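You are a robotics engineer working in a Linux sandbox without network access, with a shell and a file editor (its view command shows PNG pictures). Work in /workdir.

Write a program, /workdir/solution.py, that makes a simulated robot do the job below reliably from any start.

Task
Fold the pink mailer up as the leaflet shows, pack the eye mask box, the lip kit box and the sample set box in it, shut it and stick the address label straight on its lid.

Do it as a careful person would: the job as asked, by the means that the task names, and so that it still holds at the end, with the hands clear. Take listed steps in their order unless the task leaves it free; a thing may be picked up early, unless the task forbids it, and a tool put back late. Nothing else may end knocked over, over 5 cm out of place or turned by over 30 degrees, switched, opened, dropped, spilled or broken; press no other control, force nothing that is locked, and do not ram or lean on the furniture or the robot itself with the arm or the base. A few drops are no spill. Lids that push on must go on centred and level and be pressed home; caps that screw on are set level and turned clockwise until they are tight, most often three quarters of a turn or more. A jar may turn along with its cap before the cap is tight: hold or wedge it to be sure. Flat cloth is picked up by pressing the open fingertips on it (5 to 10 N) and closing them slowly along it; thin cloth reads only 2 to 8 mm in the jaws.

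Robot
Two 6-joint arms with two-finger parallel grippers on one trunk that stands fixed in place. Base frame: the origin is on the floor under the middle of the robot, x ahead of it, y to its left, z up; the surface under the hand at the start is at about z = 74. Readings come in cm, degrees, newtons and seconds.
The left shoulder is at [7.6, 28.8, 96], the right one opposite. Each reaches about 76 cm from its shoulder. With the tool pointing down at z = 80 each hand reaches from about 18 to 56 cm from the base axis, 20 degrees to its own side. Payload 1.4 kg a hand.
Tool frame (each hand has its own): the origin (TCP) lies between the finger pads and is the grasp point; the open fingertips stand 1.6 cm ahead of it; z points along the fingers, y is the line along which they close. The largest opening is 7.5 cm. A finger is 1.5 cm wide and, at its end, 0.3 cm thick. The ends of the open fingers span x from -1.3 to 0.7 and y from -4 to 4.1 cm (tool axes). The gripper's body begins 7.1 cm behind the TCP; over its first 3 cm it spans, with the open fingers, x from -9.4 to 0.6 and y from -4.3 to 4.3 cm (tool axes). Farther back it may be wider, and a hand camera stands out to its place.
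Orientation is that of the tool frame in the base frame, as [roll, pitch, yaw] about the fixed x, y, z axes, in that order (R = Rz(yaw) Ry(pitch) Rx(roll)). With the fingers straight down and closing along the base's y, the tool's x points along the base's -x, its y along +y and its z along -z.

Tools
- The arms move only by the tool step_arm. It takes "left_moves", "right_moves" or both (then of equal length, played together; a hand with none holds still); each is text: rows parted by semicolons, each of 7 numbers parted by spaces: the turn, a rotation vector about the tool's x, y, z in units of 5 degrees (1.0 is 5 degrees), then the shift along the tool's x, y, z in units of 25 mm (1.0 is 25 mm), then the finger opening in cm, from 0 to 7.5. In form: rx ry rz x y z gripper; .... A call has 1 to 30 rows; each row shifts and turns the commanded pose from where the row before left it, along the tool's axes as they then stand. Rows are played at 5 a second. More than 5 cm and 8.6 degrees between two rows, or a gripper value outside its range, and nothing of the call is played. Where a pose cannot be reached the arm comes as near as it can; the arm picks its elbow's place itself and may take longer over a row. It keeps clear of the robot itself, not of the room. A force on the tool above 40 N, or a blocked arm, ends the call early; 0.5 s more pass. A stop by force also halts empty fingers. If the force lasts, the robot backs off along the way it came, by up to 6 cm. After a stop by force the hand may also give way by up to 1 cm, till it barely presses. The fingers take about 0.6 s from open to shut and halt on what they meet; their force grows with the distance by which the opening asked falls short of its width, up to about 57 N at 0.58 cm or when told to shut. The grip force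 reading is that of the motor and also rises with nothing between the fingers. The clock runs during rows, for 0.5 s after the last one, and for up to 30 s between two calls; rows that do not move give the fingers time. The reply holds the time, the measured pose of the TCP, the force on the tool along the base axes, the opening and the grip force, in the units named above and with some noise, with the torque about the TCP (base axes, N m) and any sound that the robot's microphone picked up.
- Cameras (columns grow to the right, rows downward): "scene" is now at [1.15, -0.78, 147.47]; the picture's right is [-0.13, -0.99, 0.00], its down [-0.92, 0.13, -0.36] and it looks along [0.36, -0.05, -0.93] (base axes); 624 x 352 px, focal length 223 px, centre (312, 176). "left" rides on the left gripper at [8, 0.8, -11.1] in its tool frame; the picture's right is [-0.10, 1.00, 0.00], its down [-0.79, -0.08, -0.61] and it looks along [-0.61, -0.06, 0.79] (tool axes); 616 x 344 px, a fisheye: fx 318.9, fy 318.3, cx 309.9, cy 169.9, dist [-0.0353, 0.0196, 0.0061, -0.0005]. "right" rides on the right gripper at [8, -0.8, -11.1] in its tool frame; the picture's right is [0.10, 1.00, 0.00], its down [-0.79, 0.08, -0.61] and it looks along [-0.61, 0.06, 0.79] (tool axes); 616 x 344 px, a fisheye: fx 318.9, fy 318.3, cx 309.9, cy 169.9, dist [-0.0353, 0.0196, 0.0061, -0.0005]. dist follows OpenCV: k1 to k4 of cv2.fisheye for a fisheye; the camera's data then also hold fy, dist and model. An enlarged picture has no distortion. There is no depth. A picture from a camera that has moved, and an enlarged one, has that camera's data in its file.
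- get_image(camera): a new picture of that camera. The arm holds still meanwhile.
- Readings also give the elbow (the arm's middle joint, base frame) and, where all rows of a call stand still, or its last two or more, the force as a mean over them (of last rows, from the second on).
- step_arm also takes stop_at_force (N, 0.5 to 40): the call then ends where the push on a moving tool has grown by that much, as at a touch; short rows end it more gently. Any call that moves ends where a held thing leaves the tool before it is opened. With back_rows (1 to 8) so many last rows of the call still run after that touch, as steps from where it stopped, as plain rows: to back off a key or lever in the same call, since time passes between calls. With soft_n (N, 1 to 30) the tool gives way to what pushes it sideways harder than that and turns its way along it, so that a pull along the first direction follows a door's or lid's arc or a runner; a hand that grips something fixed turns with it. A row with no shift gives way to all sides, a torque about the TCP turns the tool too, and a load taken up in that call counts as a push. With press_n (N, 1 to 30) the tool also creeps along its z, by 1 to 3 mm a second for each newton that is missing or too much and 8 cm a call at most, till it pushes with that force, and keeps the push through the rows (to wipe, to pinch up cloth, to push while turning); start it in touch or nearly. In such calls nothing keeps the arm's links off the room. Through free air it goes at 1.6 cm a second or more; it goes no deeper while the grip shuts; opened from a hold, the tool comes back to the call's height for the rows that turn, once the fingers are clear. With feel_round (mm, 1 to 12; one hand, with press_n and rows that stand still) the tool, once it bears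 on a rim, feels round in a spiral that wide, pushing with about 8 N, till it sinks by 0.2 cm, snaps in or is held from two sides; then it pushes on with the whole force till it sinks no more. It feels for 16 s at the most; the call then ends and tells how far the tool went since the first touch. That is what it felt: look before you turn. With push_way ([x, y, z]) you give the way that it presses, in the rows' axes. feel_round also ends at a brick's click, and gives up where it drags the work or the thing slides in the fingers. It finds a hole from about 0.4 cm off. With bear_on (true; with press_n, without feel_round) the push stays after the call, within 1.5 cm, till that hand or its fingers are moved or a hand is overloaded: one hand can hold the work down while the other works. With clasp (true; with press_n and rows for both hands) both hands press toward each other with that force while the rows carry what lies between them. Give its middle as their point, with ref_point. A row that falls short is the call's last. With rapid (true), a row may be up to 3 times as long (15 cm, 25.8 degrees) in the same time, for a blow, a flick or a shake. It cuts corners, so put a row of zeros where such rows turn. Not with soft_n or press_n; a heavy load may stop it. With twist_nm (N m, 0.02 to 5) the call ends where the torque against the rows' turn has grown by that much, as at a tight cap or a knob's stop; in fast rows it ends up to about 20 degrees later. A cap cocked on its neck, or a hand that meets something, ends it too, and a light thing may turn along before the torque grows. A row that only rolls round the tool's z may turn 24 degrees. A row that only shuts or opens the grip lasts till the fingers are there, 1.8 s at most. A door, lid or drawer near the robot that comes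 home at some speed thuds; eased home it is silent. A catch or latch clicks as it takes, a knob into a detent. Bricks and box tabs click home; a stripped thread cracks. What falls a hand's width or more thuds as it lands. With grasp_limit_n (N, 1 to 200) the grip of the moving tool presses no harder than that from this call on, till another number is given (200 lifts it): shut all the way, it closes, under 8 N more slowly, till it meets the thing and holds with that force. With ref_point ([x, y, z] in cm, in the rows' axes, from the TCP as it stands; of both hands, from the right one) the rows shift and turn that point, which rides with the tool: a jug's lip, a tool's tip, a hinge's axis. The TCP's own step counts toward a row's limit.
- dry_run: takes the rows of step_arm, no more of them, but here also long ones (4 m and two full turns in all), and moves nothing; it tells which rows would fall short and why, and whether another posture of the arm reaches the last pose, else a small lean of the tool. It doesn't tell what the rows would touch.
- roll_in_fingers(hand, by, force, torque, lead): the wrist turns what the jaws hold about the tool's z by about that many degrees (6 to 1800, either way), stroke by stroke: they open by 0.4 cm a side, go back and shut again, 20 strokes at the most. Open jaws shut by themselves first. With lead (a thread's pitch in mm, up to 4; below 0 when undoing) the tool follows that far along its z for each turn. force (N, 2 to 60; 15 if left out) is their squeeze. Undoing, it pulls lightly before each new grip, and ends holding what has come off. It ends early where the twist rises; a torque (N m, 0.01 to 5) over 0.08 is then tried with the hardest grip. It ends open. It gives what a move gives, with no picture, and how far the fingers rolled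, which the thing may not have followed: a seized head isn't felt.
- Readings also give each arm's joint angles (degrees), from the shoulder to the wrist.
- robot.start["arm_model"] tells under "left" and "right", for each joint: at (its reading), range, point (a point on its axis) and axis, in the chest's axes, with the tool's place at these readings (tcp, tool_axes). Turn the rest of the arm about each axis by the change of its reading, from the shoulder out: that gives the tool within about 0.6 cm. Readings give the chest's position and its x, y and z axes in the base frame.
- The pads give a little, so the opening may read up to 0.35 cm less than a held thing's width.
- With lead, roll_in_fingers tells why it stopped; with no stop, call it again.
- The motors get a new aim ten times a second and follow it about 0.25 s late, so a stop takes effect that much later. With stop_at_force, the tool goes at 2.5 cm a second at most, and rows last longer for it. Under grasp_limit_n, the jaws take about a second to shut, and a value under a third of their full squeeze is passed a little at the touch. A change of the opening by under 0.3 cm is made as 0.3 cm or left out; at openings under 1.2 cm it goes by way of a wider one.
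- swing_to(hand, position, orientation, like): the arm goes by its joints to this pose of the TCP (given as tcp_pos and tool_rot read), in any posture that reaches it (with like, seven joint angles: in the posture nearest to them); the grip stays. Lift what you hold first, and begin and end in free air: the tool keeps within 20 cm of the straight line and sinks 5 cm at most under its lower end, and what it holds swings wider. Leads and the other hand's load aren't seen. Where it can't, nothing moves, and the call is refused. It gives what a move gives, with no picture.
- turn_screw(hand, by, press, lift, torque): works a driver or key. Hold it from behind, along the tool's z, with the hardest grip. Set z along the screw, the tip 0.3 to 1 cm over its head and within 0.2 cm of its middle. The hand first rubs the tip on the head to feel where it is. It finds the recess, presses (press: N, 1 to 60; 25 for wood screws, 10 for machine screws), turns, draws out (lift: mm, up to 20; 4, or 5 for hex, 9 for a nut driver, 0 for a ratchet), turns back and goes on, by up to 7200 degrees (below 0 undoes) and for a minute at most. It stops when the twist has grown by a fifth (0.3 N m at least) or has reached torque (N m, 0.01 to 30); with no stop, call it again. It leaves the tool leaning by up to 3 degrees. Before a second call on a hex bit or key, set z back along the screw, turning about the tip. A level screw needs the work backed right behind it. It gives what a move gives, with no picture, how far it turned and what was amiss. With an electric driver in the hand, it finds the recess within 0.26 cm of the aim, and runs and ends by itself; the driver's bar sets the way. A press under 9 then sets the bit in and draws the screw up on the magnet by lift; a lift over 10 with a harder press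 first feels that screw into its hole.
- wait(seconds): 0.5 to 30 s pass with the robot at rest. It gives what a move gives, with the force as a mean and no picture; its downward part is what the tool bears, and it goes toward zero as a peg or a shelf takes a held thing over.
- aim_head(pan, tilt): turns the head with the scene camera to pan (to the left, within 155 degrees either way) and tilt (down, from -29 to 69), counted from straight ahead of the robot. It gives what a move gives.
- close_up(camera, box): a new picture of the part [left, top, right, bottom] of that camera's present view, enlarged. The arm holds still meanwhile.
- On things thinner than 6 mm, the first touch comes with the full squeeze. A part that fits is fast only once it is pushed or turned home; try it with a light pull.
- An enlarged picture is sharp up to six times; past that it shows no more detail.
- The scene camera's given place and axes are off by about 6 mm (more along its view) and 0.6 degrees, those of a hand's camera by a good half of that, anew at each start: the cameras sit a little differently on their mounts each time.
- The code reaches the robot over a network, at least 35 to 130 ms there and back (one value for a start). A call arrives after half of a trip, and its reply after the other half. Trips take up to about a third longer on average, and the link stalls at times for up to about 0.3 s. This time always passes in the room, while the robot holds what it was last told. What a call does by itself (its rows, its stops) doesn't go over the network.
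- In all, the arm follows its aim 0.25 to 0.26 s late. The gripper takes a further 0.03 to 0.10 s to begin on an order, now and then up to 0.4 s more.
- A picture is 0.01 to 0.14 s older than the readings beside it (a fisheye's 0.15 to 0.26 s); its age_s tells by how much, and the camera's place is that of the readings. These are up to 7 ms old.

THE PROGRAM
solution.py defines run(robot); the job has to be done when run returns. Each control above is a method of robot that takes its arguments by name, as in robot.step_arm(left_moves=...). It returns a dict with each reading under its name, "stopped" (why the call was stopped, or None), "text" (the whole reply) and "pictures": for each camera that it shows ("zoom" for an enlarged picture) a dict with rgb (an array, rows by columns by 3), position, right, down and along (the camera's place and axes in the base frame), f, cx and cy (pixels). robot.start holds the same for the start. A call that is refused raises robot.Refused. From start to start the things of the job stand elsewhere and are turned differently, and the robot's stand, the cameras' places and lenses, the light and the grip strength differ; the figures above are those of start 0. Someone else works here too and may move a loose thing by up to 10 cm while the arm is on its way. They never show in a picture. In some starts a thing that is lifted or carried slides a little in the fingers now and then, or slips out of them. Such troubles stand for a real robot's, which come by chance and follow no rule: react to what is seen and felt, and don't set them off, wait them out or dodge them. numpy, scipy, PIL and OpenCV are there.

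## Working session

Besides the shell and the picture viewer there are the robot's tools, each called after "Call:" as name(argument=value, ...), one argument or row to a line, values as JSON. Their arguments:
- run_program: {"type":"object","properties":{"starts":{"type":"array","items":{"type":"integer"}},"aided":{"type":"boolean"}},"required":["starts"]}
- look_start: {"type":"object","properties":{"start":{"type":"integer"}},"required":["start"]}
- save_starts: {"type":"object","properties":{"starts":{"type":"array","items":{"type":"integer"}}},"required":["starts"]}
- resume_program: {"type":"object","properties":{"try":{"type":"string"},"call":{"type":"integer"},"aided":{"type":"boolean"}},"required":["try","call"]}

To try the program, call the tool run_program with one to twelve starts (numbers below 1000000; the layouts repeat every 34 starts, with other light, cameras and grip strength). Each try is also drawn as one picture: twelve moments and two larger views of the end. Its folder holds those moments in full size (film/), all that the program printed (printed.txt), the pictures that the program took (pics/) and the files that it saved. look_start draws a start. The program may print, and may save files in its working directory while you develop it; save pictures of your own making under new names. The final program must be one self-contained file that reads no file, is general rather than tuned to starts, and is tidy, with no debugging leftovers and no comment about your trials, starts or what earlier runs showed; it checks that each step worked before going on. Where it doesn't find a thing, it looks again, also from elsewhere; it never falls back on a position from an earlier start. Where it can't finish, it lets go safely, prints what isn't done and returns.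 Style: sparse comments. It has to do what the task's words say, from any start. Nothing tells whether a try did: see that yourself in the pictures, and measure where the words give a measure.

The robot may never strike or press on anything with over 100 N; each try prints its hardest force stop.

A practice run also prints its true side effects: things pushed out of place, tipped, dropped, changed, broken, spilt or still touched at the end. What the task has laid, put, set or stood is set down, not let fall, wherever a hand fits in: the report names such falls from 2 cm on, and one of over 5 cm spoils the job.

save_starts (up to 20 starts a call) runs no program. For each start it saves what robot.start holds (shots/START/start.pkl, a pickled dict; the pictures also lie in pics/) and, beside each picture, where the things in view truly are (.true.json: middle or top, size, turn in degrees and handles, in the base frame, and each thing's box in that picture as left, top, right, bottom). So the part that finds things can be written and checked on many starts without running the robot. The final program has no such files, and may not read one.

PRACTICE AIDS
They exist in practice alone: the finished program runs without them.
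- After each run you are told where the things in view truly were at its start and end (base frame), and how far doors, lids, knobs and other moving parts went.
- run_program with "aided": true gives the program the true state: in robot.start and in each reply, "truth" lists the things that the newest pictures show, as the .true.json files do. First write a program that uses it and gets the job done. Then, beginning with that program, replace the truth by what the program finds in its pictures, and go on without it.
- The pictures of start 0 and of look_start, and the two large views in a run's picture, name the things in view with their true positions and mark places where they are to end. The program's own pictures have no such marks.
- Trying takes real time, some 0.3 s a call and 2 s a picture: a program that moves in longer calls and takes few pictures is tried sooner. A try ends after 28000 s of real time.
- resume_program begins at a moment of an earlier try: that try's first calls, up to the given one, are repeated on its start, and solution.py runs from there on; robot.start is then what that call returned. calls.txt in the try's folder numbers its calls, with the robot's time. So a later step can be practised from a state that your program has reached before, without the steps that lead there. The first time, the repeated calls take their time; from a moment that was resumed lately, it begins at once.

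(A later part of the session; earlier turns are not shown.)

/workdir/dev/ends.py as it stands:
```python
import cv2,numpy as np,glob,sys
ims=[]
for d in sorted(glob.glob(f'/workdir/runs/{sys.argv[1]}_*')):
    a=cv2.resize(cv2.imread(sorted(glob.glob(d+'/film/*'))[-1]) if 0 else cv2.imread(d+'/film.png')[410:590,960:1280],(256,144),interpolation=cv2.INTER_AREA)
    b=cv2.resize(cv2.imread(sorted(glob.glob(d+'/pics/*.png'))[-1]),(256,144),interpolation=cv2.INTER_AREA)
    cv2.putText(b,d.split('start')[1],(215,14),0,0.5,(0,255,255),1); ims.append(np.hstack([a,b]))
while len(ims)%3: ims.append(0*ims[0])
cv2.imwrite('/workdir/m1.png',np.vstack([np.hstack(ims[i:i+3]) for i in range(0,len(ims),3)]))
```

Call:
run_program(
  starts=[142,161,162,163,164,165,166,167,168,169,170,171],
)

```text
start 142: the program ran to its end; ended at 667 s after 301 calls; force stops 0; side effects: none; picture: runs/122_start142/film.png
truly, at the start (base frame, cm): pink mailer middle [23.9, 6.4, 74.1], turned -94.0 degrees; eye mask box middle [40.1, -33.2, 74.8], turned -136.0 degrees; pink mailer inside top [24.3, 6.4, 74.3], turned -94.0 degrees; lip kit box middle [24.3, -38.7, 74.8], turned -130.0 degrees; sample set box middle [33.4, -16.1, 74.8], turned 48.0 degrees; address label middle [30.5, 43.0, 81.5], turned -116.0 degrees; pink mailer left back ear middle [33.6, 17.4, 74.1], turned to 0.0 degrees (shut 90.0, open 0.0); pink mailer back wall middle [32.9, 5.8, 74.1], turned to -0.0 degrees (shut 90.0, open 0.0); pink mailer left outer wall middle [24.7, 18.9, 74.1], turned to -0.0 degrees (shut 90.0, open 0.0); pink mailer left lid wing middle [42.6, 15.7, 74.1], turned to 0.0 degrees (shut 90.0, open 0.0); pink mailer left wall top middle [25.0, 22.4, 74.1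], turned to 0.0 degrees (shut 90.0, open 0.0); pink mailer lid middle [41.8, 5.2, 74.1], turned to -0.0 degrees (shut 90.0, open 0.0); pink mailer right back ear middle [32.0, -5.8, 74.1], turned to 0.0 degrees (shut 90.0, open 0.0); pink mailer right inner wall middle [22.5, -12.9, 74.1], turned to 0.0 degrees (shut 90.0, open 0.0); pink mailer right lid wing middle [41.1, -5.3, 74.1], turned to 0.0 degrees (shut 90.0, open 0.0); pink mailer left inner wall middle [25.2, 25.8, 74.1], turned to 0.0 degrees (shut 90.0, open 0.0)
truly, at the end (base frame, cm): pink mailer middle [43.2, -1.7, 74.1], turned -108.0 degrees; address label middle [42.2, -3.7, 80.4], turned -108.0 degrees; label feeder middle [33.7, 41.5, 77.7], turned -116.0 degrees; mailer leaflet middle [58.4, 40.1, 87.3], turned -90.0 degrees; pink mailer right wall top middle [40.3, -10.3, 80.5], turned to 81.1 degrees (shut 90.0, open 0.0); pink mailer right outer wall middle [40.2, -10.6, 77.3], turned to 89.6 degrees (shut 90.0, open 0.0); pink mailer right front ear middle [37.2, -9.2, 77.2], turned to 89.5 degrees (shut 90.0, open 0.0); pink mailer right inner wall middle [40.4, -9.9, 77.5], turned to 98.1 degrees (shut 90.0, open 0.0); pink mailer right lid wing middle [40.8, -9.0, 77.9], turned to 103.1 degrees (shut 90.0, open 0.0)
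truly, parts that move: pink mailer left back ear turns from 90 (shut) to 0 (open) degrees: 0 at the start, -0.8 to 168.8 on the way, 89.5 at the end; pink mailer back wall turns from 90 (shut) to 0 (open) degrees: -0 at the start, -1.2 to 137.1 on the way, 91 at the end; pink mailer left outer wall turns from 90 (shut) to 0 (open) degrees: -0 at the start, -0 to 90.6 on the way, 89.6 at the end; pink mailer left lid wing turns from 90 (shut) to 0 (open) degrees: 0 at the start, -1.3 to 172 on the way, 103 at the end; pink mailer left wall top turns from 90 (shut) to 0 (open) degrees: 0 at the start, 0 to 94.7 on the way, 81.8 at the end; pink mailer lid turns from 90 (shut) to 0 (open) degrees: -0 at the start, -2.5 to 91.4 on the way, 91.3 at the end; pink mailer right back ear turns from 90 (shut) to 0 (open) degrees: 0 at the start, -0.3 to 144.9 on the way, 89.5 at the end; pink mailer right inner wall turns from 90 (shut) to 0 (open) degrees: 0 at the start, 0 to 104.1 on the way, 98.1 at the end
The mailer is folded, packed, shut and labelled.

start 161: the program ran to its end; ended at 695 s after 303 calls; force stops 0; side effects: none; picture: runs/122_start161/film.png
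truly, at the start (base frame, cm): pink mailer middle [37.6, 11.8, 74.1], turned -115.0 degrees; eye mask box middle [31.1, -30.2, 74.8], turned -85.0 degrees; pink mailer inside top [38.0, 11.6, 74.3], turned -115.0 degrees; lip kit box middle [62.5, -11.7, 74.8], turned -166.0 degrees; sample set box middle [42.3, -23.9, 74.8], turned -168.0 degrees; address label middle [31.8, 45.8, 81.5], turned -105.0 degrees; pink mailer right inner wall middle [29.5, -5.9, 74.1], turned to 0.0 degrees (shut 90.0, open 0.0); pink mailer right wall top middle [30.9, -2.8, 74.1], turned to 0.0 degrees (shut 90.0, open 0.0); pink mailer front wall middle [29.4, 15.5, 74.1], turned to 0.0 degrees (shut 90.0, open 0.0); pink mailer right outer wall middle [32.4, 0.4, 74.1], turned to -0.0 degrees (shut 90.0, open 0.0); pink mailer right back ear middle [40.9, -2.5, 74.1], turned to 0.0 degrees (shut 90.0, open 0.0); pink mailer right front ear middle [24.7, 4.9, 74.1], turned to -0.0 degrees (shut 90.0, open 0.0); pink mailer left front ear middle [34.3, 26.1, 74.1], turned to -0.0 degrees (shut 90.0, open 0.0); pink mailer back wall middle [45.8, 8.0, 74.1], turned to -0.0 degrees (shut 90.0, open 0.0); pink mailer left outer wall middle [42.8, 23.1, 74.1], turned to -0.0 degrees (shut 90.0, open 0.0); pink mailer right lid wing middle [49.6, -5.3, 74.1], turned to 0.0 degrees (shut 90.0, open 0.0)
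truly, at the end (base frame, cm): pink mailer middle [46.4, -0.2, 74.1], turned -98.0 degrees; address label middle [45.7, -2.1, 80.4], turned -98.0 degrees; label feeder middle [35.2, 44.9, 77.7], turned -105.0 degrees; pink mailer right wall top middle [45.1, -9.2, 80.5], turned to 81.9 degrees (shut 90.0, open 0.0)
truly, parts that move: pink mailer right inner wall turns from 90 (shut) to 0 (open) degrees: 0 at the start, 0 to 110.3 on the way, 97.4 at the end; pink mailer right wall top turns from 90 (shut) to 0 (open) degrees: 0 at the start, 0 to 99.3 on the way, 81.9 at the end; pink mailer front wall turns from 90 (shut) to 0 (open) degrees: 0 at the start, 0 to 90.2 on the way, 89.4 at the end; pink mailer right outer wall turns from 90 (shut) to 0 (open) degrees: -0 at the start, -3.5 to 90.4 on the way, 89.6 at the end; pink mailer right back ear turns from 90 (shut) to 0 (open) degrees: 0 at the start, -0.3 to 146.2 on the way, 89.5 at the end; pink mailer right front ear turns from 90 (shut) to 0 (open) degrees: -0 at the start, -0 to 172 on the way, 89.5 at the end; pink mailer left front ear turns from 90 (shut) to 0 (open) degrees: -0 at the start, -0 to 146 on the way, 89.5 at the end; pink mailer back wall turns from 90 (shut) to 0 (open) degrees: -0 at the start, -0.5 to 137.5 on the way, 90.9 at the end
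The mailer is folded, packed, shut and labelled.

start 162: the program ran to its end; ended at 650 s after 278 calls; force stops 0; side effects: none; picture: runs/122_start162/film.png
truly, at the start (base frame, cm): pink mailer middle [39.6, -3.3, 74.1], turned -104.0 degrees; eye mask box middle [54.1, -31.5, 74.8], turned 105.0 degrees; pink mailer inside top [40.0, -3.4, 74.3], turned -104.0 degrees; lip kit box middle [41.9, -44.3, 74.8], turned -42.0 degrees; sample set box middle [27.4, -35.2, 74.8], turned -44.0 degrees; address label middle [35.0, 40.5, 81.5], turned -58.0 degrees; pink mailer front wall middle [30.8, -1.1, 74.1], turned to 0.0 degrees (shut 90.0, open 0.0); pink mailer left front ear middle [33.7, 10.1, 74.1], turned to -0.0 degrees (shut 90.0, open 0.0); pink mailer right inner wall middle [34.9, -22.2, 74.1], turned to 0.0 degrees (shut 90.0, open 0.0); pink mailer left outer wall middle [42.6, 8.8, 74.1], turned to -0.0 degrees (shut 90.0, open 0.0); pink mailer right wall top middle [35.7, -18.8, 74.1], turned to 0.0 degrees (shut 90.0, open 0.0); pink mailer left wall top middle [43.5, 12.2, 74.1], turned to 0.0 degrees (shut 90.0, open 0.0); pink mailer right front ear middle [28.1, -12.4, 74.1], turned to -0.0 degrees (shut 90.0, open 0.0); pink mailer right outer wall middle [36.5, -15.5, 74.1], turned to -0.0 degrees (shut 90.0, open 0.0); pink mailer left inner wall middle [44.3, 15.5, 74.1], turned to 0.0 degrees (shut 90.0, open 0.0); pink mailer right back ear middle [45.4, -16.8, 74.1], turned to 0.0 degrees (shut 90.0, open 0.0)
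truly, at the end (base frame, cm): pink mailer middle [43.7, 6.9, 74.1], turned -81.0 degrees; address label middle [44.0, 4.8, 80.4], turned -81.0 degrees; label feeder middle [38.0, 42.4, 77.7], turned -58.0 degrees; pink mailer left wall top middle [42.3, 15.8, 80.5], turned to 84.6 degrees (shut 90.0, open 0.0); pink mailer left front ear middle [39.0, 15.3, 77.2], turned to 89.5 degrees (shut 90.0, open 0.0); pink mailer left outer wall middle [42.2, 16.2, 77.3], turned to 89.6 degrees (shut 90.0, open 0.0); pink mailer left inner wall middle [42.3, 15.5, 77.4], turned to 94.7 degrees (shut 90.0, open 0.0); pink mailer left lid wing middle [42.6, 14.5, 77.9], turned to 103.1 degrees (shut 90.0, open 0.0); mailer leaflet middle [61.2, 38.4, 87.3], turned -92.0 degrees
truly, parts that move: pink mailer front wall turns from 90 (shut) to 0 (open) degrees: 0 at the start, 0 to 89.8 on the way, 89.3 at the end; pink mailer left front ear turns from 90 (shut) to 0 (open) degrees: -0 at the start, -0 to 152.8 on the way, 89.5 at the end; pink mailer right inner wall turns from 90 (shut) to 0 (open) degrees: 0 at the start, -0.1 to 106.7 on the way, 96.1 at the end; pink mailer left outer wall turns from 90 (shut) to 0 (open) degrees: -0 at the start, -0 to 90.4 on the way, 89.6 at the end; pink mailer right wall top turns from 90 (shut) to 0 (open) degrees: 0 at the start, -0.1 to 98.4 on the way, 83.2 at the end; pink mailer left wall top turns from 90 (shut) to 0 (open) degrees: 0 at the start, 0 to 98.2 on the way, 84.6 at the end; pink mailer right front ear turns from 90 (shut) to 0 (open) degrees: -0 at the start, -0 to 172 on the way, 89.5 at the end; pink mailer right outer wall turns from 90 (shut) to 0 (open) degrees: -0 at the start, -0.8 to 90.4 on the way,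 89.6 at the end
The mailer is folded, packed, shut and labelled.

start 163: the program ran to its end; ended at 657 s after 295 calls; force stops 0; side effects: none; picture: runs/122_start163/film.png
truly, at the start (base frame, cm): pink mailer middle [38.1, 15.7, 74.1], turned -99.0 degrees; eye mask box middle [48.9, -7.0, 74.8], turned -161.0 degrees; pink mailer inside top [38.5, 15.7, 74.3], turned -99.0 degrees; lip kit box middle [31.9, -20.2, 74.8], turned -113.0 degrees; sample set box middle [61.5, -25.5, 74.8], turned 149.0 degrees; address label middle [37.4, 50.2, 81.5], turned -101.0 degrees; pink mailer front wall middle [29.1, 17.1, 74.1], turned to 0.0 degrees (shut 90.0, open 0.0); pink mailer left front ear middle [31.0, 28.6, 74.1], turned to -0.0 degrees (shut 90.0, open 0.0); pink mailer left outer wall middle [40.0, 28.1, 74.1], turned to -0.0 degrees (shut 90.0, open 0.0); pink mailer back wall middle [47.0, 14.4, 74.1], turned to -0.0 degrees (shut 90.0, open 0.0); pink mailer left wall top middle [40.5, 31.5, 74.1], turned to 0.0 degrees (shut 90.0, open 0.0); pink mailer right front ear middle [27.5, 5.6, 74.1], turned to -0.0 degrees (shut 90.0, open 0.0); pink mailer right outer wall middle [36.2, 3.4, 74.1], turned to -0.0 degrees (shut 90.0, open 0.0); pink mailer left back ear middle [48.6, 25.9, 74.1], turned to 0.0 degrees (shut 90.0, open 0.0); pink mailer left inner wall middle [41.0, 34.9, 74.1], turned to 0.0 degrees (shut 90.0, open 0.0); pink mailer right wall top middle [35.6, -0.1, 74.1], turned to 0.0 degrees (shut 90.0, open 0.0)
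truly, at the end (base frame, cm): pink mailer middle [46.5, 0.6, 74.1], turned -96.0 degrees; address label middle [46.1, -1.3, 80.4], turned -96.0 degrees; label feeder middle [40.9, 49.5, 77.7], turned -101.0 degrees; pink mailer right wall top middle [45.6, -8.4, 80.5], turned to 81.2 degrees (shut 90.0, open 0.0)
truly, parts that move: pink mailer front wall turns from 90 (shut) to 0 (open) degrees: 0 at the start, 0 to 89.5 on the way, 89.4 at the end; pink mailer left front ear turns from 90 (shut) to 0 (open) degrees: -0 at the start, -0 to 159.7 on the way, 89.5 at the end; pink mailer left outer wall turns from 90 (shut) to 0 (open) degrees: -0 at the start, -0 to 90.5 on the way, 89.6 at the end; pink mailer back wall turns from 90 (shut) to 0 (open) degrees: -0 at the start, -0.3 to 137.7 on the way, 91 at the end; pink mailer left wall top turns from 90 (shut) to 0 (open) degrees: 0 at the start, 0 to 93.7 on the way, 82.5 at the end; pink mailer right front ear turns from 90 (shut) to 0 (open) degrees: -0 at the start, -0 to 172 on the way, 89.5 at the end; pink mailer right outer wall turns from 90 (shut) to 0 (open) degrees: -0 at the start, -2.3 to 90.4 on the way, 89.6 at the end; pink mailer left back ear turns from 90 (shut) to 0 (open) degrees: 0 at the start, -1.3 to 167.2 on the way, 89.5 at the end
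The mailer is folded, packed, shut and labelled.

start 164: the program ran to its end; ended at 664 s after 294 calls; force stops 0; side effects: none; picture: runs/122_start164/film.png
truly, at the start (base frame, cm): pink mailer middle [37.3, -2.6, 74.1], turned -146.0 degrees; eye mask box middle [25.1, -34.1, 74.8], turned 165.0 degrees; pink mailer inside top [37.5, -3.0, 74.3], turned -146.0 degrees; lip kit box middle [43.0, -38.0, 74.8], turned -53.0 degrees; sample set box middle [34.6, -33.6, 74.8], turned -89.0 degrees; address label middle [27.3, 39.9, 81.5], turned -120.0 degrees; pink mailer right front ear middle [22.6, -1.7, 74.1], turned to -0.0 degrees (shut 90.0, open 0.0); pink mailer front wall middle [32.2, 4.9, 74.1], turned to 0.0 degrees (shut 90.0, open 0.0); pink mailer right outer wall middle [26.9, -9.6, 74.1], turned to -0.0 degrees (shut 90.0, open 0.0); pink mailer right lid wing middle [38.5, -23.5, 74.1], turned to 0.0 degrees (shut 90.0, open 0.0); pink mailer right wall top middle [24.0, -11.5, 74.1], turned to 0.0 degrees (shut 90.0, open 0.0); pink mailer right inner wall middle [21.1, -13.5, 74.1], turned to 0.0 degrees (shut 90.0, open 0.0); pink mailer right back ear middle [32.6, -16.5, 74.1], turned to 0.0 degrees (shut 90.0, open 0.0); pink mailer left front ear middle [41.9, 11.2, 74.1], turned to -0.0 degrees (shut 90.0, open 0.0); pink mailer back wall middle [42.3, -10.2, 74.1], turned to -0.0 degrees (shut 90.0, open 0.0); pink mailer left outer wall middle [47.6, 4.3, 74.1], turned to -0.0 degrees (shut 90.0, open 0.0)
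truly, at the end (base frame, cm): pink mailer middle [42.1, -1.9, 74.1], turned -96.0 degrees; address label middle [41.7, -3.6, 80.4], turned -96.0 degrees; label feeder middle [30.4, 38.1, 77.7], turned -120.0 degrees; mailer leaflet middle [56.4, 40.4, 87.3], turned -85.0 degrees; pink mailer right wall top middle [41.1, -10.8, 80.5], turned to 80.9 degrees (shut 90.0, open 0.0); pink mailer right front ear middle [37.8, -10.5, 77.2], turned to 89.5 degrees (shut 90.0, open 0.0); pink mailer right outer wall middle [41.0, -11.2, 77.3], turned to 89.6 degrees (shut 90.0, open 0.0); pink mailer right inner wall middle [41.1, -10.5, 77.5], turned to 98.3 degrees (shut 90.0, open 0.0); pink mailer right lid wing middle [41.3, -9.5, 77.9], turned to 103.0 degrees (shut 90.0, open 0.0)
truly, parts that move: pink mailer right front ear turns from 90 (shut) to 0 (open) degrees: -0 at the start, -0 to 172 on the way, 89.5 at the end; pink mailer front wall turns from 90 (shut) to 0 (open) degrees: 0 at the start, 0 to 89.5 on the way, 89.4 at the end; pink mailer right outer wall turns from 90 (shut) to 0 (open) degrees: -0 at the start, -4.6 to 90.4 on the way, 89.6 at the end; pink mailer right lid wing turns from 90 (shut) to 0 (open) degrees: 0 at the start, -22.8 to 172 on the way, 103 at the end; pink mailer right wall top turns from 90 (shut) to 0 (open) degrees: 0 at the start, 0 to 98.7 on the way, 80.9 at the end; pink mailer right inner wall turns from 90 (shut) to 0 (open) degrees: 0 at the start, 0 to 108.7 on the way, 98.3 at the end; pink mailer right back ear turns from 90 (shut) to 0 (open) degrees: 0 at the start, 0 to 146.3 on the way, 89.5 at the end; pink mailer left front ear turns from 90 (shut) to 0 (open) degrees: -0 at the start, -0 to 149.1 on the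 way, 89.5 at the end
The mailer is folded, packed, shut and labelled.

start 165: the program ran to its end; ended at 693 s after 301 calls; force stops 0; side effects: none; picture: runs/122_start165/film.png
truly, at the start (base frame, cm): pink mailer middle [28.2, 21.7, 74.1], turned -104.0 degrees; eye mask box middle [25.2, -15.1, 74.8], turned -15.0 degrees; pink mailer inside top [28.6, 21.6, 74.3], turned -104.0 degrees; lip kit box middle [52.2, -25.3, 74.8], turned 41.0 degrees; sample set box middle [41.1, -11.9, 74.8], turned -42.0 degrees; address label middle [28.0, 56.1, 81.5], turned -119.0 degrees; pink mailer left outer wall middle [31.2, 33.8, 74.1], turned to -0.0 degrees (shut 90.0, open 0.0); pink mailer back wall middle [37.0, 19.5, 74.1], turned to -0.0 degrees (shut 90.0, open 0.0); pink mailer left back ear middle [39.7, 30.8, 74.1], turned to 0.0 degrees (shut 90.0, open 0.0); pink mailer front wall middle [19.4, 23.9, 74.1], turned to 0.0 degrees (shut 90.0, open 0.0); pink mailer left wall top middle [32.1, 37.2, 74.1], turned to 0.0 degrees (shut 90.0, open 0.0); pink mailer left front ear middle [22.4, 35.1, 74.1], turned to -0.0 degrees (shut 90.0, open 0.0); pink mailer left inner wall middle [32.9, 40.5, 74.1], turned to 0.0 degrees (shut 90.0, open 0.0); pink mailer right outer wall middle [25.1, 9.6, 74.1], turned to -0.0 degrees (shut 90.0, open 0.0); pink mailer lid middle [45.6, 17.3, 74.1], turned to -0.0 degrees (shut 90.0, open 0.0); pink mailer right back ear middle [34.0, 8.2, 74.1], turned to 0.0 degrees (shut 90.0, open 0.0)
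truly, at the end (base frame, cm): pink mailer middle [46.0, -0.1, 74.1], turned -113.0 degrees; pink mailer inside top [46.4, -0.3, 74.3], turned -113.0 degrees; address label middle [45.0, -2.0, 80.4], turned -113.0 degrees; label feeder middle [31.1, 54.3, 77.7], turned -119.0 degrees; mailer leaflet middle [55.5, 55.8, 87.3], turned -93.0 degrees; pink mailer right wall top middle [42.4, -8.4, 80.5], turned to 81.8 degrees (shut 90.0, open 0.0)
truly, parts that move: pink mailer left outer wall turns from 90 (shut) to 0 (open) degrees: -0 at the start, -0 to 90.4 on the way, 90.4 at the end; pink mailer back wall turns from 90 (shut) to 0 (open) degrees: -0 at the start, -0.4 to 137.5 on the way, 90.9 at the end; pink mailer left back ear turns from 90 (shut) to 0 (open) degrees: 0 at the start, -1.2 to 154.6 on the way, 90.4 at the end; pink mailer front wall turns from 90 (shut) to 0 (open) degrees: 0 at the start, 0 to 90.4 on the way, 89.4 at the end; pink mailer left wall top turns from 90 (shut) to 0 (open) degrees: 0 at the start, 0 to 98.9 on the way, 82.1 at the end; pink mailer left front ear turns from 90 (shut) to 0 (open) degrees: -0 at the start, -0 to 142.4 on the way, 90 at the end; pink mailer left inner wall turns from 90 (shut) to 0 (open) degrees: 0 at the start, 0 to 106.5 on the way, 97.2 at the end; pink mailer right outer wall turns from 90 (shut) to 0 (open) degrees: -0 at the start, -2.9 to 90.4 on the way, 89.6 at the end
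The mailer is folded, packed, shut and labelled.

start 166: the program ran to its end; ended at 614 s after 279 calls; force stops 0; side effects: none; picture: runs/122_start166/film.png
truly, at the start (base frame, cm): pink mailer middle [39.9, 2.8, 74.1], turned -101.0 degrees; eye mask box middle [63.2, -18.2, 74.8], turned 13.0 degrees; pink mailer inside top [40.3, 2.7, 74.3], turned -101.0 degrees; lip kit box middle [62.4, -37.7, 74.8], turned 35.0 degrees; sample set box middle [52.5, -30.5, 74.8], turned -93.0 degrees; address label middle [48.7, 35.8, 81.5], turned -64.0 degrees; pink mailer front wall middle [31.0, 4.5, 74.1], turned to 0.0 degrees (shut 90.0, open 0.0); pink mailer left front ear middle [33.4, 15.9, 74.1], turned to -0.0 degrees (shut 90.0, open 0.0); pink mailer left outer wall middle [42.3, 15.0, 74.1], turned to -0.0 degrees (shut 90.0, open 0.0); pink mailer left wall top middle [43.0, 18.4, 74.1], turned to 0.0 degrees (shut 90.0, open 0.0); pink mailer right front ear middle [28.9, -6.9, 74.1], turned to -0.0 degrees (shut 90.0, open 0.0); pink mailer left inner wall middle [43.7, 21.8, 74.1], turned to 0.0 degrees (shut 90.0, open 0.0); pink mailer back wall middle [48.8, 1.0, 74.1], turned to -0.0 degrees (shut 90.0, open 0.0); pink mailer left back ear middle [50.9, 12.4, 74.1], turned to 0.0 degrees (shut 90.0, open 0.0); pink mailer right outer wall middle [37.4, -9.5, 74.1], turned to -0.0 degrees (shut 90.0, open 0.0); pink mailer right wall top middle [36.8, -12.9, 74.1], turned to 0.0 degrees (shut 90.0, open 0.0)
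truly, at the end (base frame, cm): pink mailer middle [43.2, 7.0, 74.1], turned -80.0 degrees; address label middle [43.6, 5.1, 80.4], turned -79.0 degrees; label feeder middle [51.9, 37.4, 77.7], turned -64.0 degrees; pink mailer left wall top middle [41.6, 15.8, 80.5], turned to 81.6 degrees (shut 90.0, open 0.0); pink mailer left front ear middle [38.3, 15.2, 77.2], turned to 89.5 degrees (shut 90.0, open 0.0); pink mailer left outer wall middle [41.5, 16.2, 77.3], turned to 89.6 degrees (shut 90.0, open 0.0); pink mailer left inner wall middle [41.7, 15.5, 77.4], turned to 97.6 degrees (shut 90.0, open 0.0); pink mailer left lid wing middle [41.9, 14.5, 77.9], turned to 103.1 degrees (shut 90.0, open 0.0)
truly, parts that move: pink mailer front wall turns from 90 (shut) to 0 (open) degrees: 0 at the start, 0 to 89.5 on the way, 89.4 at the end; pink mailer left front ear turns from 90 (shut) to 0 (open) degrees: -0 at the start, -0 to 148.3 on the way, 89.5 at the end; pink mailer left outer wall turns from 90 (shut) to 0 (open) degrees: -0 at the start, -0 to 90.4 on the way, 89.6 at the end; pink mailer left wall top turns from 90 (shut) to 0 (open) degrees: 0 at the start, 0 to 97.5 on the way, 81.6 at the end; pink mailer right front ear turns from 90 (shut) to 0 (open) degrees: -0 at the start, -0 to 172 on the way, 89.5 at the end; pink mailer left inner wall turns from 90 (shut) to 0 (open) degrees: 0 at the start, 0 to 106.4 on the way, 97.6 at the end; pink mailer back wall turns from 90 (shut) to 0 (open) degrees: -0 at the start, -1.4 to 137.2 on the way, 90.9 at the end; pink mailer left back ear turns from 90 (shut) to 0 (open) degrees: 0 at the start, 0 to 164.8 on the way, 89.5 at the end
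The mailer is folded, packed, shut and labelled.

start 167: the program ran to its end; ended at 634 s after 286 calls; force stops 0; side effects: none; picture: runs/122_start167/film.png
truly, at the start (base frame, cm): pink mailer middle [32.4, -7.0, 74.1], turned -84.0 degrees; eye mask box middle [27.3, -35.6, 74.8], turned -41.0 degrees; pink mailer inside top [32.8, -6.9, 74.3], turned -84.0 degrees; lip kit box middle [55.2, -40.9, 74.8], turned -113.0 degrees; sample set box middle [58.7, -26.2, 74.8], turned 40.0 degrees; address label middle [28.3, 40.9, 81.5], turned -98.0 degrees; pink mailer right inner wall middle [34.4, -26.3, 74.1], turned to 0.0 degrees (shut 90.0, open 0.0); pink mailer left front ear middle [22.4, 3.7, 74.1], turned to -0.0 degrees (shut 90.0, open 0.0); pink mailer right wall top middle [34.0, -22.9, 74.1], turned to 0.0 degrees (shut 90.0, open 0.0); pink mailer left outer wall middle [31.2, 5.5, 74.1], turned to -0.0 degrees (shut 90.0, open 0.0); pink mailer right outer wall middle [33.7, -19.4, 74.1], turned to -0.0 degrees (shut 90.0, open 0.0); pink mailer front wall middle [23.5, -7.9, 74.1], turned to 0.0 degrees (shut 90.0, open 0.0); pink mailer right front ear middle [24.7, -19.4, 74.1], turned to -0.0 degrees (shut 90.0, open 0.0); pink mailer left wall top middle [30.8, 9.0, 74.1], turned to 0.0 degrees (shut 90.0, open 0.0); pink mailer left inner wall middle [30.5, 12.4, 74.1], turned to 0.0 degrees (shut 90.0, open 0.0); pink mailer left back ear middle [40.2, 5.5, 74.1], turned to 0.0 degrees (shut 90.0, open 0.0)
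truly, at the end (base frame, cm): pink mailer middle [41.3, -1.6, 74.1], turned -97.0 degrees; address label middle [41.0, -3.4, 80.4], turned -96.0 degrees; label feeder middle [31.8, 40.4, 77.7], turned -98.0 degrees; mailer leaflet middle [55.4, 40.0, 87.3], turned -93.0 degrees; pink mailer right wall top middle [40.2, -10.5, 80.5], turned to 81.5 degrees (shut 90.0, open 0.0); pink mailer right front ear middle [36.9, -10.1, 77.2], turned to 89.6 degrees (shut 90.0, open 0.0); pink mailer right outer wall middle [40.2, -10.8, 77.3], turned to 89.6 degrees (shut 90.0, open 0.0); pink mailer right inner wall middle [40.2, -10.1, 77.5], turned to 97.8 degrees (shut 90.0, open 0.0); pink mailer right lid wing middle [40.4, -9.2, 77.9], turned to 103.1 degrees (shut 90.0, open 0.0)
truly, parts that move: pink mailer right inner wall turns from 90 (shut) to 0 (open) degrees: 0 at the start, 0 to 109.2 on the way, 97.8 at the end; pink mailer left front ear turns from 90 (shut) to 0 (open) degrees: -0 at the start, -0 to 151.6 on the way, 89.5 at the end; pink mailer right wall top turns from 90 (shut) to 0 (open) degrees: 0 at the start, 0 to 99.1 on the way, 81.5 at the end; pink mailer left outer wall turns from 90 (shut) to 0 (open) degrees: -0 at the start, -0 to 90.4 on the way, 89.6 at the end; pink mailer right outer wall turns from 90 (shut) to 0 (open) degrees: -0 at the start, -2 to 90.4 on the way, 89.6 at the end; pink mailer front wall turns from 90 (shut) to 0 (open) degrees: 0 at the start, 0 to 89.7 on the way, 89.4 at the end; pink mailer right front ear turns from 90 (shut) to 0 (open) degrees: -0 at the start, -0 to 172 on the way, 89.6 at the end; pink mailer left wall top turns from 90 (shut) to 0 (open) degrees: 0 at the start, 0 to 99.2 on the way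, 84.4 at the end
The mailer is folded, packed, shut and labelled.

start 168: the program ran to its end; ended at 716 s after 331 calls; force stops 0; side effects: none; picture: runs/122_start168/film.png
truly, at the start (base frame, cm): pink mailer middle [38.5, -10.3, 74.1], turned 4.0 degrees; eye mask box middle [30.5, -40.9, 74.8], turned 5.0 degrees; pink mailer inside top [38.5, -9.9, 74.3], turned 4.0 degrees; lip kit box middle [49.1, -29.9, 74.8], turned -54.0 degrees; sample set box middle [35.2, -30.5, 74.8], turned 167.0 degrees; address label middle [31.6, 38.2, 81.5], turned -90.0 degrees; pink mailer left lid wing middle [26.7, 6.9, 74.1], turned to 0.0 degrees (shut 90.0, open 0.0); pink mailer left back ear middle [26.3, -2.2, 74.1], turned to 0.0 degrees (shut 90.0, open 0.0); pink mailer left front ear middle [27.5, -20.0, 74.1], turned to -0.0 degrees (shut 90.0, open 0.0); pink mailer lid middle [37.2, 7.6, 74.1], turned to -0.0 degrees (shut 90.0, open 0.0); pink mailer back wall middle [37.9, -1.3, 74.1], turned to -0.0 degrees (shut 90.0, open 0.0); pink mailer left outer wall middle [26.0, -11.2, 74.1], turned to -0.0 degrees (shut 90.0, open 0.0); pink mailer front wall middle [39.1, -19.3, 74.1], turned to 0.0 degrees (shut 90.0, open 0.0); pink mailer left wall top middle [22.6, -11.4, 74.1], turned to 0.0 degrees (shut 90.0, open 0.0); pink mailer tuck flap middle [36.6, 16.1, 74.1], turned to -0.0 degrees (shut 90.0, open 0.0); pink mailer left inner wall middle [19.1, -11.7, 74.1], turned to 0.0 degrees (shut 90.0, open 0.0)
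truly, at the end (base frame, cm): pink mailer middle [43.0, 5.9, 74.1], turned -79.0 degrees; address label middle [43.4, 4.2, 80.4], turned -79.0 degrees; label feeder middle [35.1, 38.2, 77.7], turned -90.0 degrees; pink mailer left wall top middle [41.4, 14.8, 80.5], turned to 83.9 degrees (shut 90.0, open 0.0); mailer leaflet middle [58.4, 43.6, 87.3], turned -90.0 degrees; pink mailer left outer wall middle [41.3, 15.1, 77.3], turned to 89.6 degrees (shut 90.0, open 0.0); pink mailer left inner wall middle [41.5, 14.4, 77.4], turned to 95.4 degrees (shut 90.0, open 0.0); pink mailer left lid wing middle [41.7, 13.5, 77.9], turned to 103.1 degrees (shut 90.0, open 0.0)
truly, parts that move: pink mailer left lid wing turns from 90 (shut) to 0 (open) degrees: 0 at the start, -1.3 to 172 on the way, 103.1 at the end; pink mailer left back ear turns from 90 (shut) to 0 (open) degrees: 0 at the start, -0.6 to 165.8 on the way, 89.5 at the end; pink mailer left front ear turns from 90 (shut) to 0 (open) degrees: -0 at the start, -0 to 151.3 on the way, 89.5 at the end; pink mailer lid turns from 90 (shut) to 0 (open) degrees: -0 at the start, -2.5 to 91.3 on the way, 91.2 at the end; pink mailer back wall turns from 90 (shut) to 0 (open) degrees: -0 at the start, -0.9 to 136.2 on the way, 91.1 at the end; pink mailer left outer wall turns from 90 (shut) to 0 (open) degrees: -0 at the start, -0 to 90.4 on the way, 89.6 at the end; pink mailer front wall turns from 90 (shut) to 0 (open) degrees: 0 at the start, 0 to 89.6 on the way, 89.3 at the end; pink mailer left wall top turns from 90 (shut) to 0 (open) degrees: 0 at the start, 0 to 96.7 on the way, 83.9 at the end
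The mailer is folded, packed, shut and labelled.

start 169: the program ran to its end; ended at 656 s after 290 calls; force stops 1, the hardest at 40 N; side effects: none; picture: runs/122_start169/film.png
truly, at the start (base frame, cm): pink mailer middle [36.3, 11.4, 74.1], turned -106.0 degrees; eye mask box middle [59.8, -13.4, 74.8], turned -96.0 degrees; pink mailer inside top [36.7, 11.2, 74.3], turned -106.0 degrees; lip kit box middle [27.4, -38.9, 74.8], turned -107.0 degrees; sample set box middle [32.1, -27.4, 74.8], turned 175.0 degrees; address label middle [29.3, 39.5, 81.5], turned -58.0 degrees; pink mailer front wall middle [27.7, 13.9, 74.1], turned to 0.0 degrees (shut 90.0, open 0.0); pink mailer right inner wall middle [30.9, -7.3, 74.1], turned to 0.0 degrees (shut 90.0, open 0.0); pink mailer left front ear middle [31.0, 25.0, 74.1], turned to -0.0 degrees (shut 90.0, open 0.0); pink mailer right wall top middle [31.9, -4.0, 74.1], turned to 0.0 degrees (shut 90.0, open 0.0); pink mailer right front ear middle [24.5, 2.7, 74.1], turned to -0.0 degrees (shut 90.0, open 0.0); pink mailer left outer wall middle [39.8, 23.4, 74.1], turned to -0.0 degrees (shut 90.0, open 0.0); pink mailer right outer wall middle [32.8, -0.6, 74.1], turned to -0.0 degrees (shut 90.0, open 0.0); pink mailer back wall middle [45.0, 8.8, 74.1], turned to -0.0 degrees (shut 90.0, open 0.0); pink mailer left wall top middle [40.8, 26.7, 74.1], turned to 0.0 degrees (shut 90.0, open 0.0); pink mailer left back ear middle [48.1, 20.0, 74.1], turned to 0.0 degrees (shut 90.0, open 0.0)
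truly, at the end (base frame, cm): pink mailer middle [43.2, 6.9, 74.1], turned -82.0 degrees; address label middle [43.3, 4.9, 80.4], turned -82.0 degrees; label feeder middle [32.3, 41.3, 77.7], turned -58.0 degrees; pink mailer left wall top middle [41.9, 15.8, 80.5], turned to 84.6 degrees (shut 90.0, open 0.0); mailer leaflet middle [58.9, 45.2, 87.3], turned -95.0 degrees; pink mailer left outer wall middle [41.8, 16.1, 77.3], turned to 89.6 degrees (shut 90.0, open 0.0); pink mailer left inner wall middle [41.9, 15.4, 77.4], turned to 94.7 degrees (shut 90.0, open 0.0); pink mailer left lid wing middle [42.2, 14.5, 77.9], turned to 103.1 degrees (shut 90.0, open 0.0)
truly, parts that move: pink mailer front wall turns from 90 (shut) to 0 (open) degrees: 0 at the start, 0 to 89.9 on the way, 89.4 at the end; pink mailer right inner wall turns from 90 (shut) to 0 (open) degrees: 0 at the start, 0 to 109.5 on the way, 98.8 at the end; pink mailer left front ear turns from 90 (shut) to 0 (open) degrees: -0 at the start, -0 to 151.7 on the way, 89.5 at the end; pink mailer right wall top turns from 90 (shut) to 0 (open) degrees: 0 at the start, 0 to 99.1 on the way, 80.5 at the end; pink mailer right front ear turns from 90 (shut) to 0 (open) degrees: -0 at the start, -0 to 172 on the way, 89.5 at the end; pink mailer left outer wall turns from 90 (shut) to 0 (open) degrees: -0 at the start, -0 to 90.4 on the way, 89.6 at the end; pink mailer right outer wall turns from 90 (shut) to 0 (open) degrees: -0 at the start, -2.5 to 90.4 on the way, 89.6 at the end; pink mailer back wall turns from 90 (shut) to 0 (open) degrees: -0 at the start, -1.1 to 137.4 on the way, 90.9 at the end
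The mailer is folded, packed, shut and labelled.

start 170: the program ran to its end; ended at 700 s after 334 calls; force stops 0; side effects: none; picture: runs/122_start170/film.png
truly, at the start (base frame, cm): pink mailer middle [30.8, 7.3, 74.1], turned -103.0 degrees; eye mask box middle [32.4, -26.6, 74.8], turned 145.0 degrees; pink mailer inside top [31.2, 7.2, 74.3], turned -103.0 degrees; lip kit box middle [26.0, -43.5, 74.8], turned -168.0 degrees; sample set box middle [51.3, -22.8, 74.8], turned -83.0 degrees; address label middle [21.4, 38.8, 81.5], turned -83.0 degrees; pink mailer back wall middle [39.7, 5.3, 74.1], turned to -0.0 degrees (shut 90.0, open 0.0); pink mailer front wall middle [22.0, 9.2, 74.1], turned to 0.0 degrees (shut 90.0, open 0.0); pink mailer left outer wall middle [33.5, 19.5, 74.1], turned to -0.0 degrees (shut 90.0, open 0.0); pink mailer left back ear middle [42.1, 16.7, 74.1], turned to 0.0 degrees (shut 90.0, open 0.0); pink mailer right outer wall middle [28.1, -4.9, 74.1], turned to -0.0 degrees (shut 90.0, open 0.0); pink mailer right back ear middle [37.0, -6.0, 74.1], turned to 0.0 degrees (shut 90.0, open 0.0); pink mailer left front ear middle [24.7, 20.6, 74.1], turned to -0.0 degrees (shut 90.0, open 0.0); pink mailer left wall top middle [34.3, 22.9, 74.1], turned to 0.0 degrees (shut 90.0, open 0.0); pink mailer right front ear middle [19.6, -2.1, 74.1], turned to -0.0 degrees (shut 90.0, open 0.0); pink mailer lid middle [48.4, 3.4, 74.1], turned to -0.0 degrees (shut 90.0, open 0.0)
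truly, at the end (base frame, cm): pink mailer middle [45.6, -0.5, 74.1], turned -98.0 degrees; address label middle [45.1, -2.5, 80.4], turned -97.0 degrees; label feeder middle [25.1, 38.5, 77.7], turned -86.0 degrees; mailer leaflet middle [58.4, 41.2, 87.3], turned -90.0 degrees; pink mailer right wall top middle [44.4, -9.4, 80.5], turned to 81.4 degrees (shut 90.0, open 0.0); pink mailer right front ear middle [41.1, -9.0, 77.2], turned to 89.6 degrees (shut 90.0, open 0.0)
truly, parts that move: pink mailer back wall turns from 90 (shut) to 0 (open) degrees: -0 at the start, -1.3 to 137 on the way, 90.9 at the end; pink mailer front wall turns from 90 (shut) to 0 (open) degrees: 0 at the start, 0 to 89.5 on the way, 89.4 at the end; pink mailer left outer wall turns from 90 (shut) to 0 (open) degrees: -0 at the start, -0 to 90.5 on the way, 89.6 at the end; pink mailer left back ear turns from 90 (shut) to 0 (open) degrees: 0 at the start, -0.9 to 159.9 on the way, 89.5 at the end; pink mailer right outer wall turns from 90 (shut) to 0 (open) degrees: -0 at the start, -0.6 to 90.4 on the way, 89.6 at the end; pink mailer right back ear turns from 90 (shut) to 0 (open) degrees: 0 at the start, -0.4 to 144.9 on the way, 89.5 at the end; pink mailer left front ear turns from 90 (shut) to 0 (open) degrees: -0 at the start, -0 to 166.4 on the way, 89.9 at the end; pink mailer left wall top turns from 90 (shut) to 0 (open) degrees: 0 at the start, 0 to 98.9 on the way, 82.2 at the end
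The mailer is folded, packed, shut and labelled.

start 171: the program ran to its end; ended at 650 s after 292 calls; force stops 0; side effects: none; picture: runs/122_start171/film.png
truly, at the start (base frame, cm): pink mailer middle [44.4, 11.6, 74.1], turned -94.0 degrees; eye mask box middle [35.6, -21.2, 74.8], turned -5.0 degrees; pink mailer inside top [44.8, 11.5, 74.3], turned -94.0 degrees; lip kit box middle [52.6, -33.5, 74.8], turned 164.0 degrees; sample set box middle [53.6, -12.2, 74.8], turned -136.0 degrees; address label middle [38.1, 45.4, 81.5], turned -112.0 degrees; pink mailer front wall middle [35.4, 12.3, 74.1], turned to 0.0 degrees (shut 90.0, open 0.0); pink mailer left front ear middle [36.4, 23.8, 74.1], turned to -0.0 degrees (shut 90.0, open 0.0); pink mailer right front ear middle [34.7, 0.7, 74.1], turned to -0.0 degrees (shut 90.0, open 0.0); pink mailer left outer wall middle [45.4, 24.0, 74.1], turned to -0.0 degrees (shut 90.0, open 0.0); pink mailer left wall top middle [45.7, 27.5, 74.1], turned to 0.0 degrees (shut 90.0, open 0.0); pink mailer right outer wall middle [43.5, -0.9, 74.1], turned to -0.0 degrees (shut 90.0, open 0.0); pink mailer left inner wall middle [45.9, 30.9, 74.1], turned to 0.0 degrees (shut 90.0, open 0.0); pink mailer right wall top middle [43.2, -4.4, 74.1], turned to 0.0 degrees (shut 90.0, open 0.0); pink mailer back wall middle [53.5, 10.9, 74.1], turned to -0.0 degrees (shut 90.0, open 0.0); pink mailer left back ear middle [54.2, 22.5, 74.1], turned to 0.0 degrees (shut 90.0, open 0.0)
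truly, at the end (base frame, cm): pink mailer middle [46.0, -0.2, 74.1], turned -100.0 degrees; address label middle [45.7, -1.9, 80.4], turned -99.0 degrees; label feeder middle [41.4, 44.0, 77.7], turned -112.0 degrees; mailer leaflet middle [62.6, 51.8, 87.3], turned -88.0 degrees; pink mailer right wall top middle [44.5, -9.1, 80.5], turned to 82.0 degrees (shut 90.0, open 0.0)
truly, parts that move: pink mailer front wall turns from 90 (shut) to 0 (open) degrees: 0 at the start, 0 to 89.5 on the way, 89.4 at the end; pink mailer left front ear turns from 90 (shut) to 0 (open) degrees: -0 at the start, -1 to 143.3 on the way, 89.5 at the end; pink mailer right front ear turns from 90 (shut) to 0 (open) degrees: -0 at the start, -0 to 172 on the way, 89.5 at the end; pink mailer left outer wall turns from 90 (shut) to 0 (open) degrees: -0 at the start, -0 to 90.4 on the way, 89.6 at the end; pink mailer left wall top turns from 90 (shut) to 0 (open) degrees: 0 at the start, 0 to 99.2 on the way, 82 at the end; pink mailer right outer wall turns from 90 (shut) to 0 (open) degrees: -0 at the start, -0 to 90.4 on the way, 89.6 at the end; pink mailer left inner wall turns from 90 (shut) to 0 (open) degrees: 0 at the start, 0 to 105.6 on the way, 97.3 at the end; pink mailer right wall top turns from 90 (shut) to 0 (open) degrees: 0 at the start, -0.1 to 99.3 on the way, 82 at the end
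The mailer is folded, packed, shut and labelled.
```

```bash
cd /workdir && python dev/ends.py 122; grep -n -i "stop" runs/122_start169/calls.txt | cut -c1-260 | head
```

```text
(no output)
```

View /workdir/m1.png

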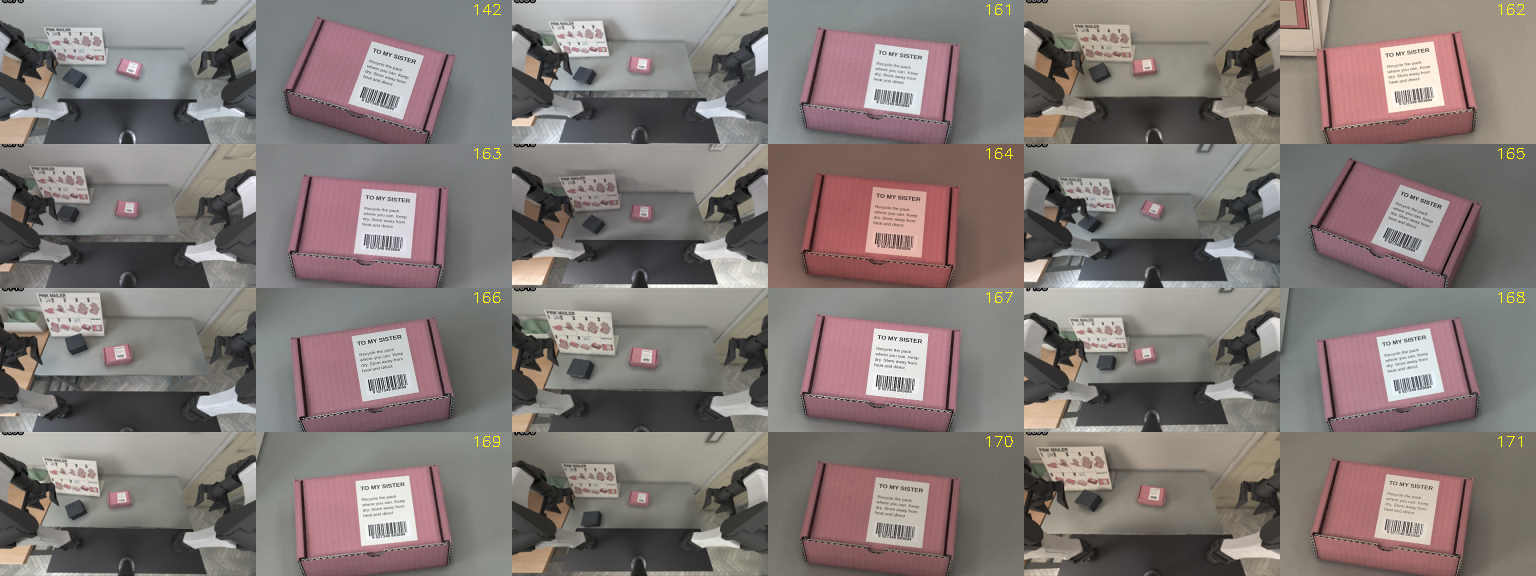

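```bash
cd /workdir && cat runs/122_start169/printed.txt; head -3 runs/122_start169/calls.txt | cut -c1-200; grep -n -i -E "swing_to|force|block" runs/122_start169/calls.txt | cut -c1-160 | head; for s in 142 161 162 163 164 165 166 167 168 169 170 171; do echo -n "$s:$(grep -c swing_to runs/122_start$s/calls.txt) "; done
```

```text
The mailer is folded, packed, shut and labelled.
1 4.7 s step_arm
2 5.8 s aim_head
3 5.9 s get_image
148:148 351.8 s swing_to
167:167 383.3 s swing_to
241:241 546.9 s swing_to
244:244 555.4 s swing_to
142:4 161:5 162:2 163:4 164:3 165:4 166:4 167:4 168:7 169:4 170:2 171:3 
```

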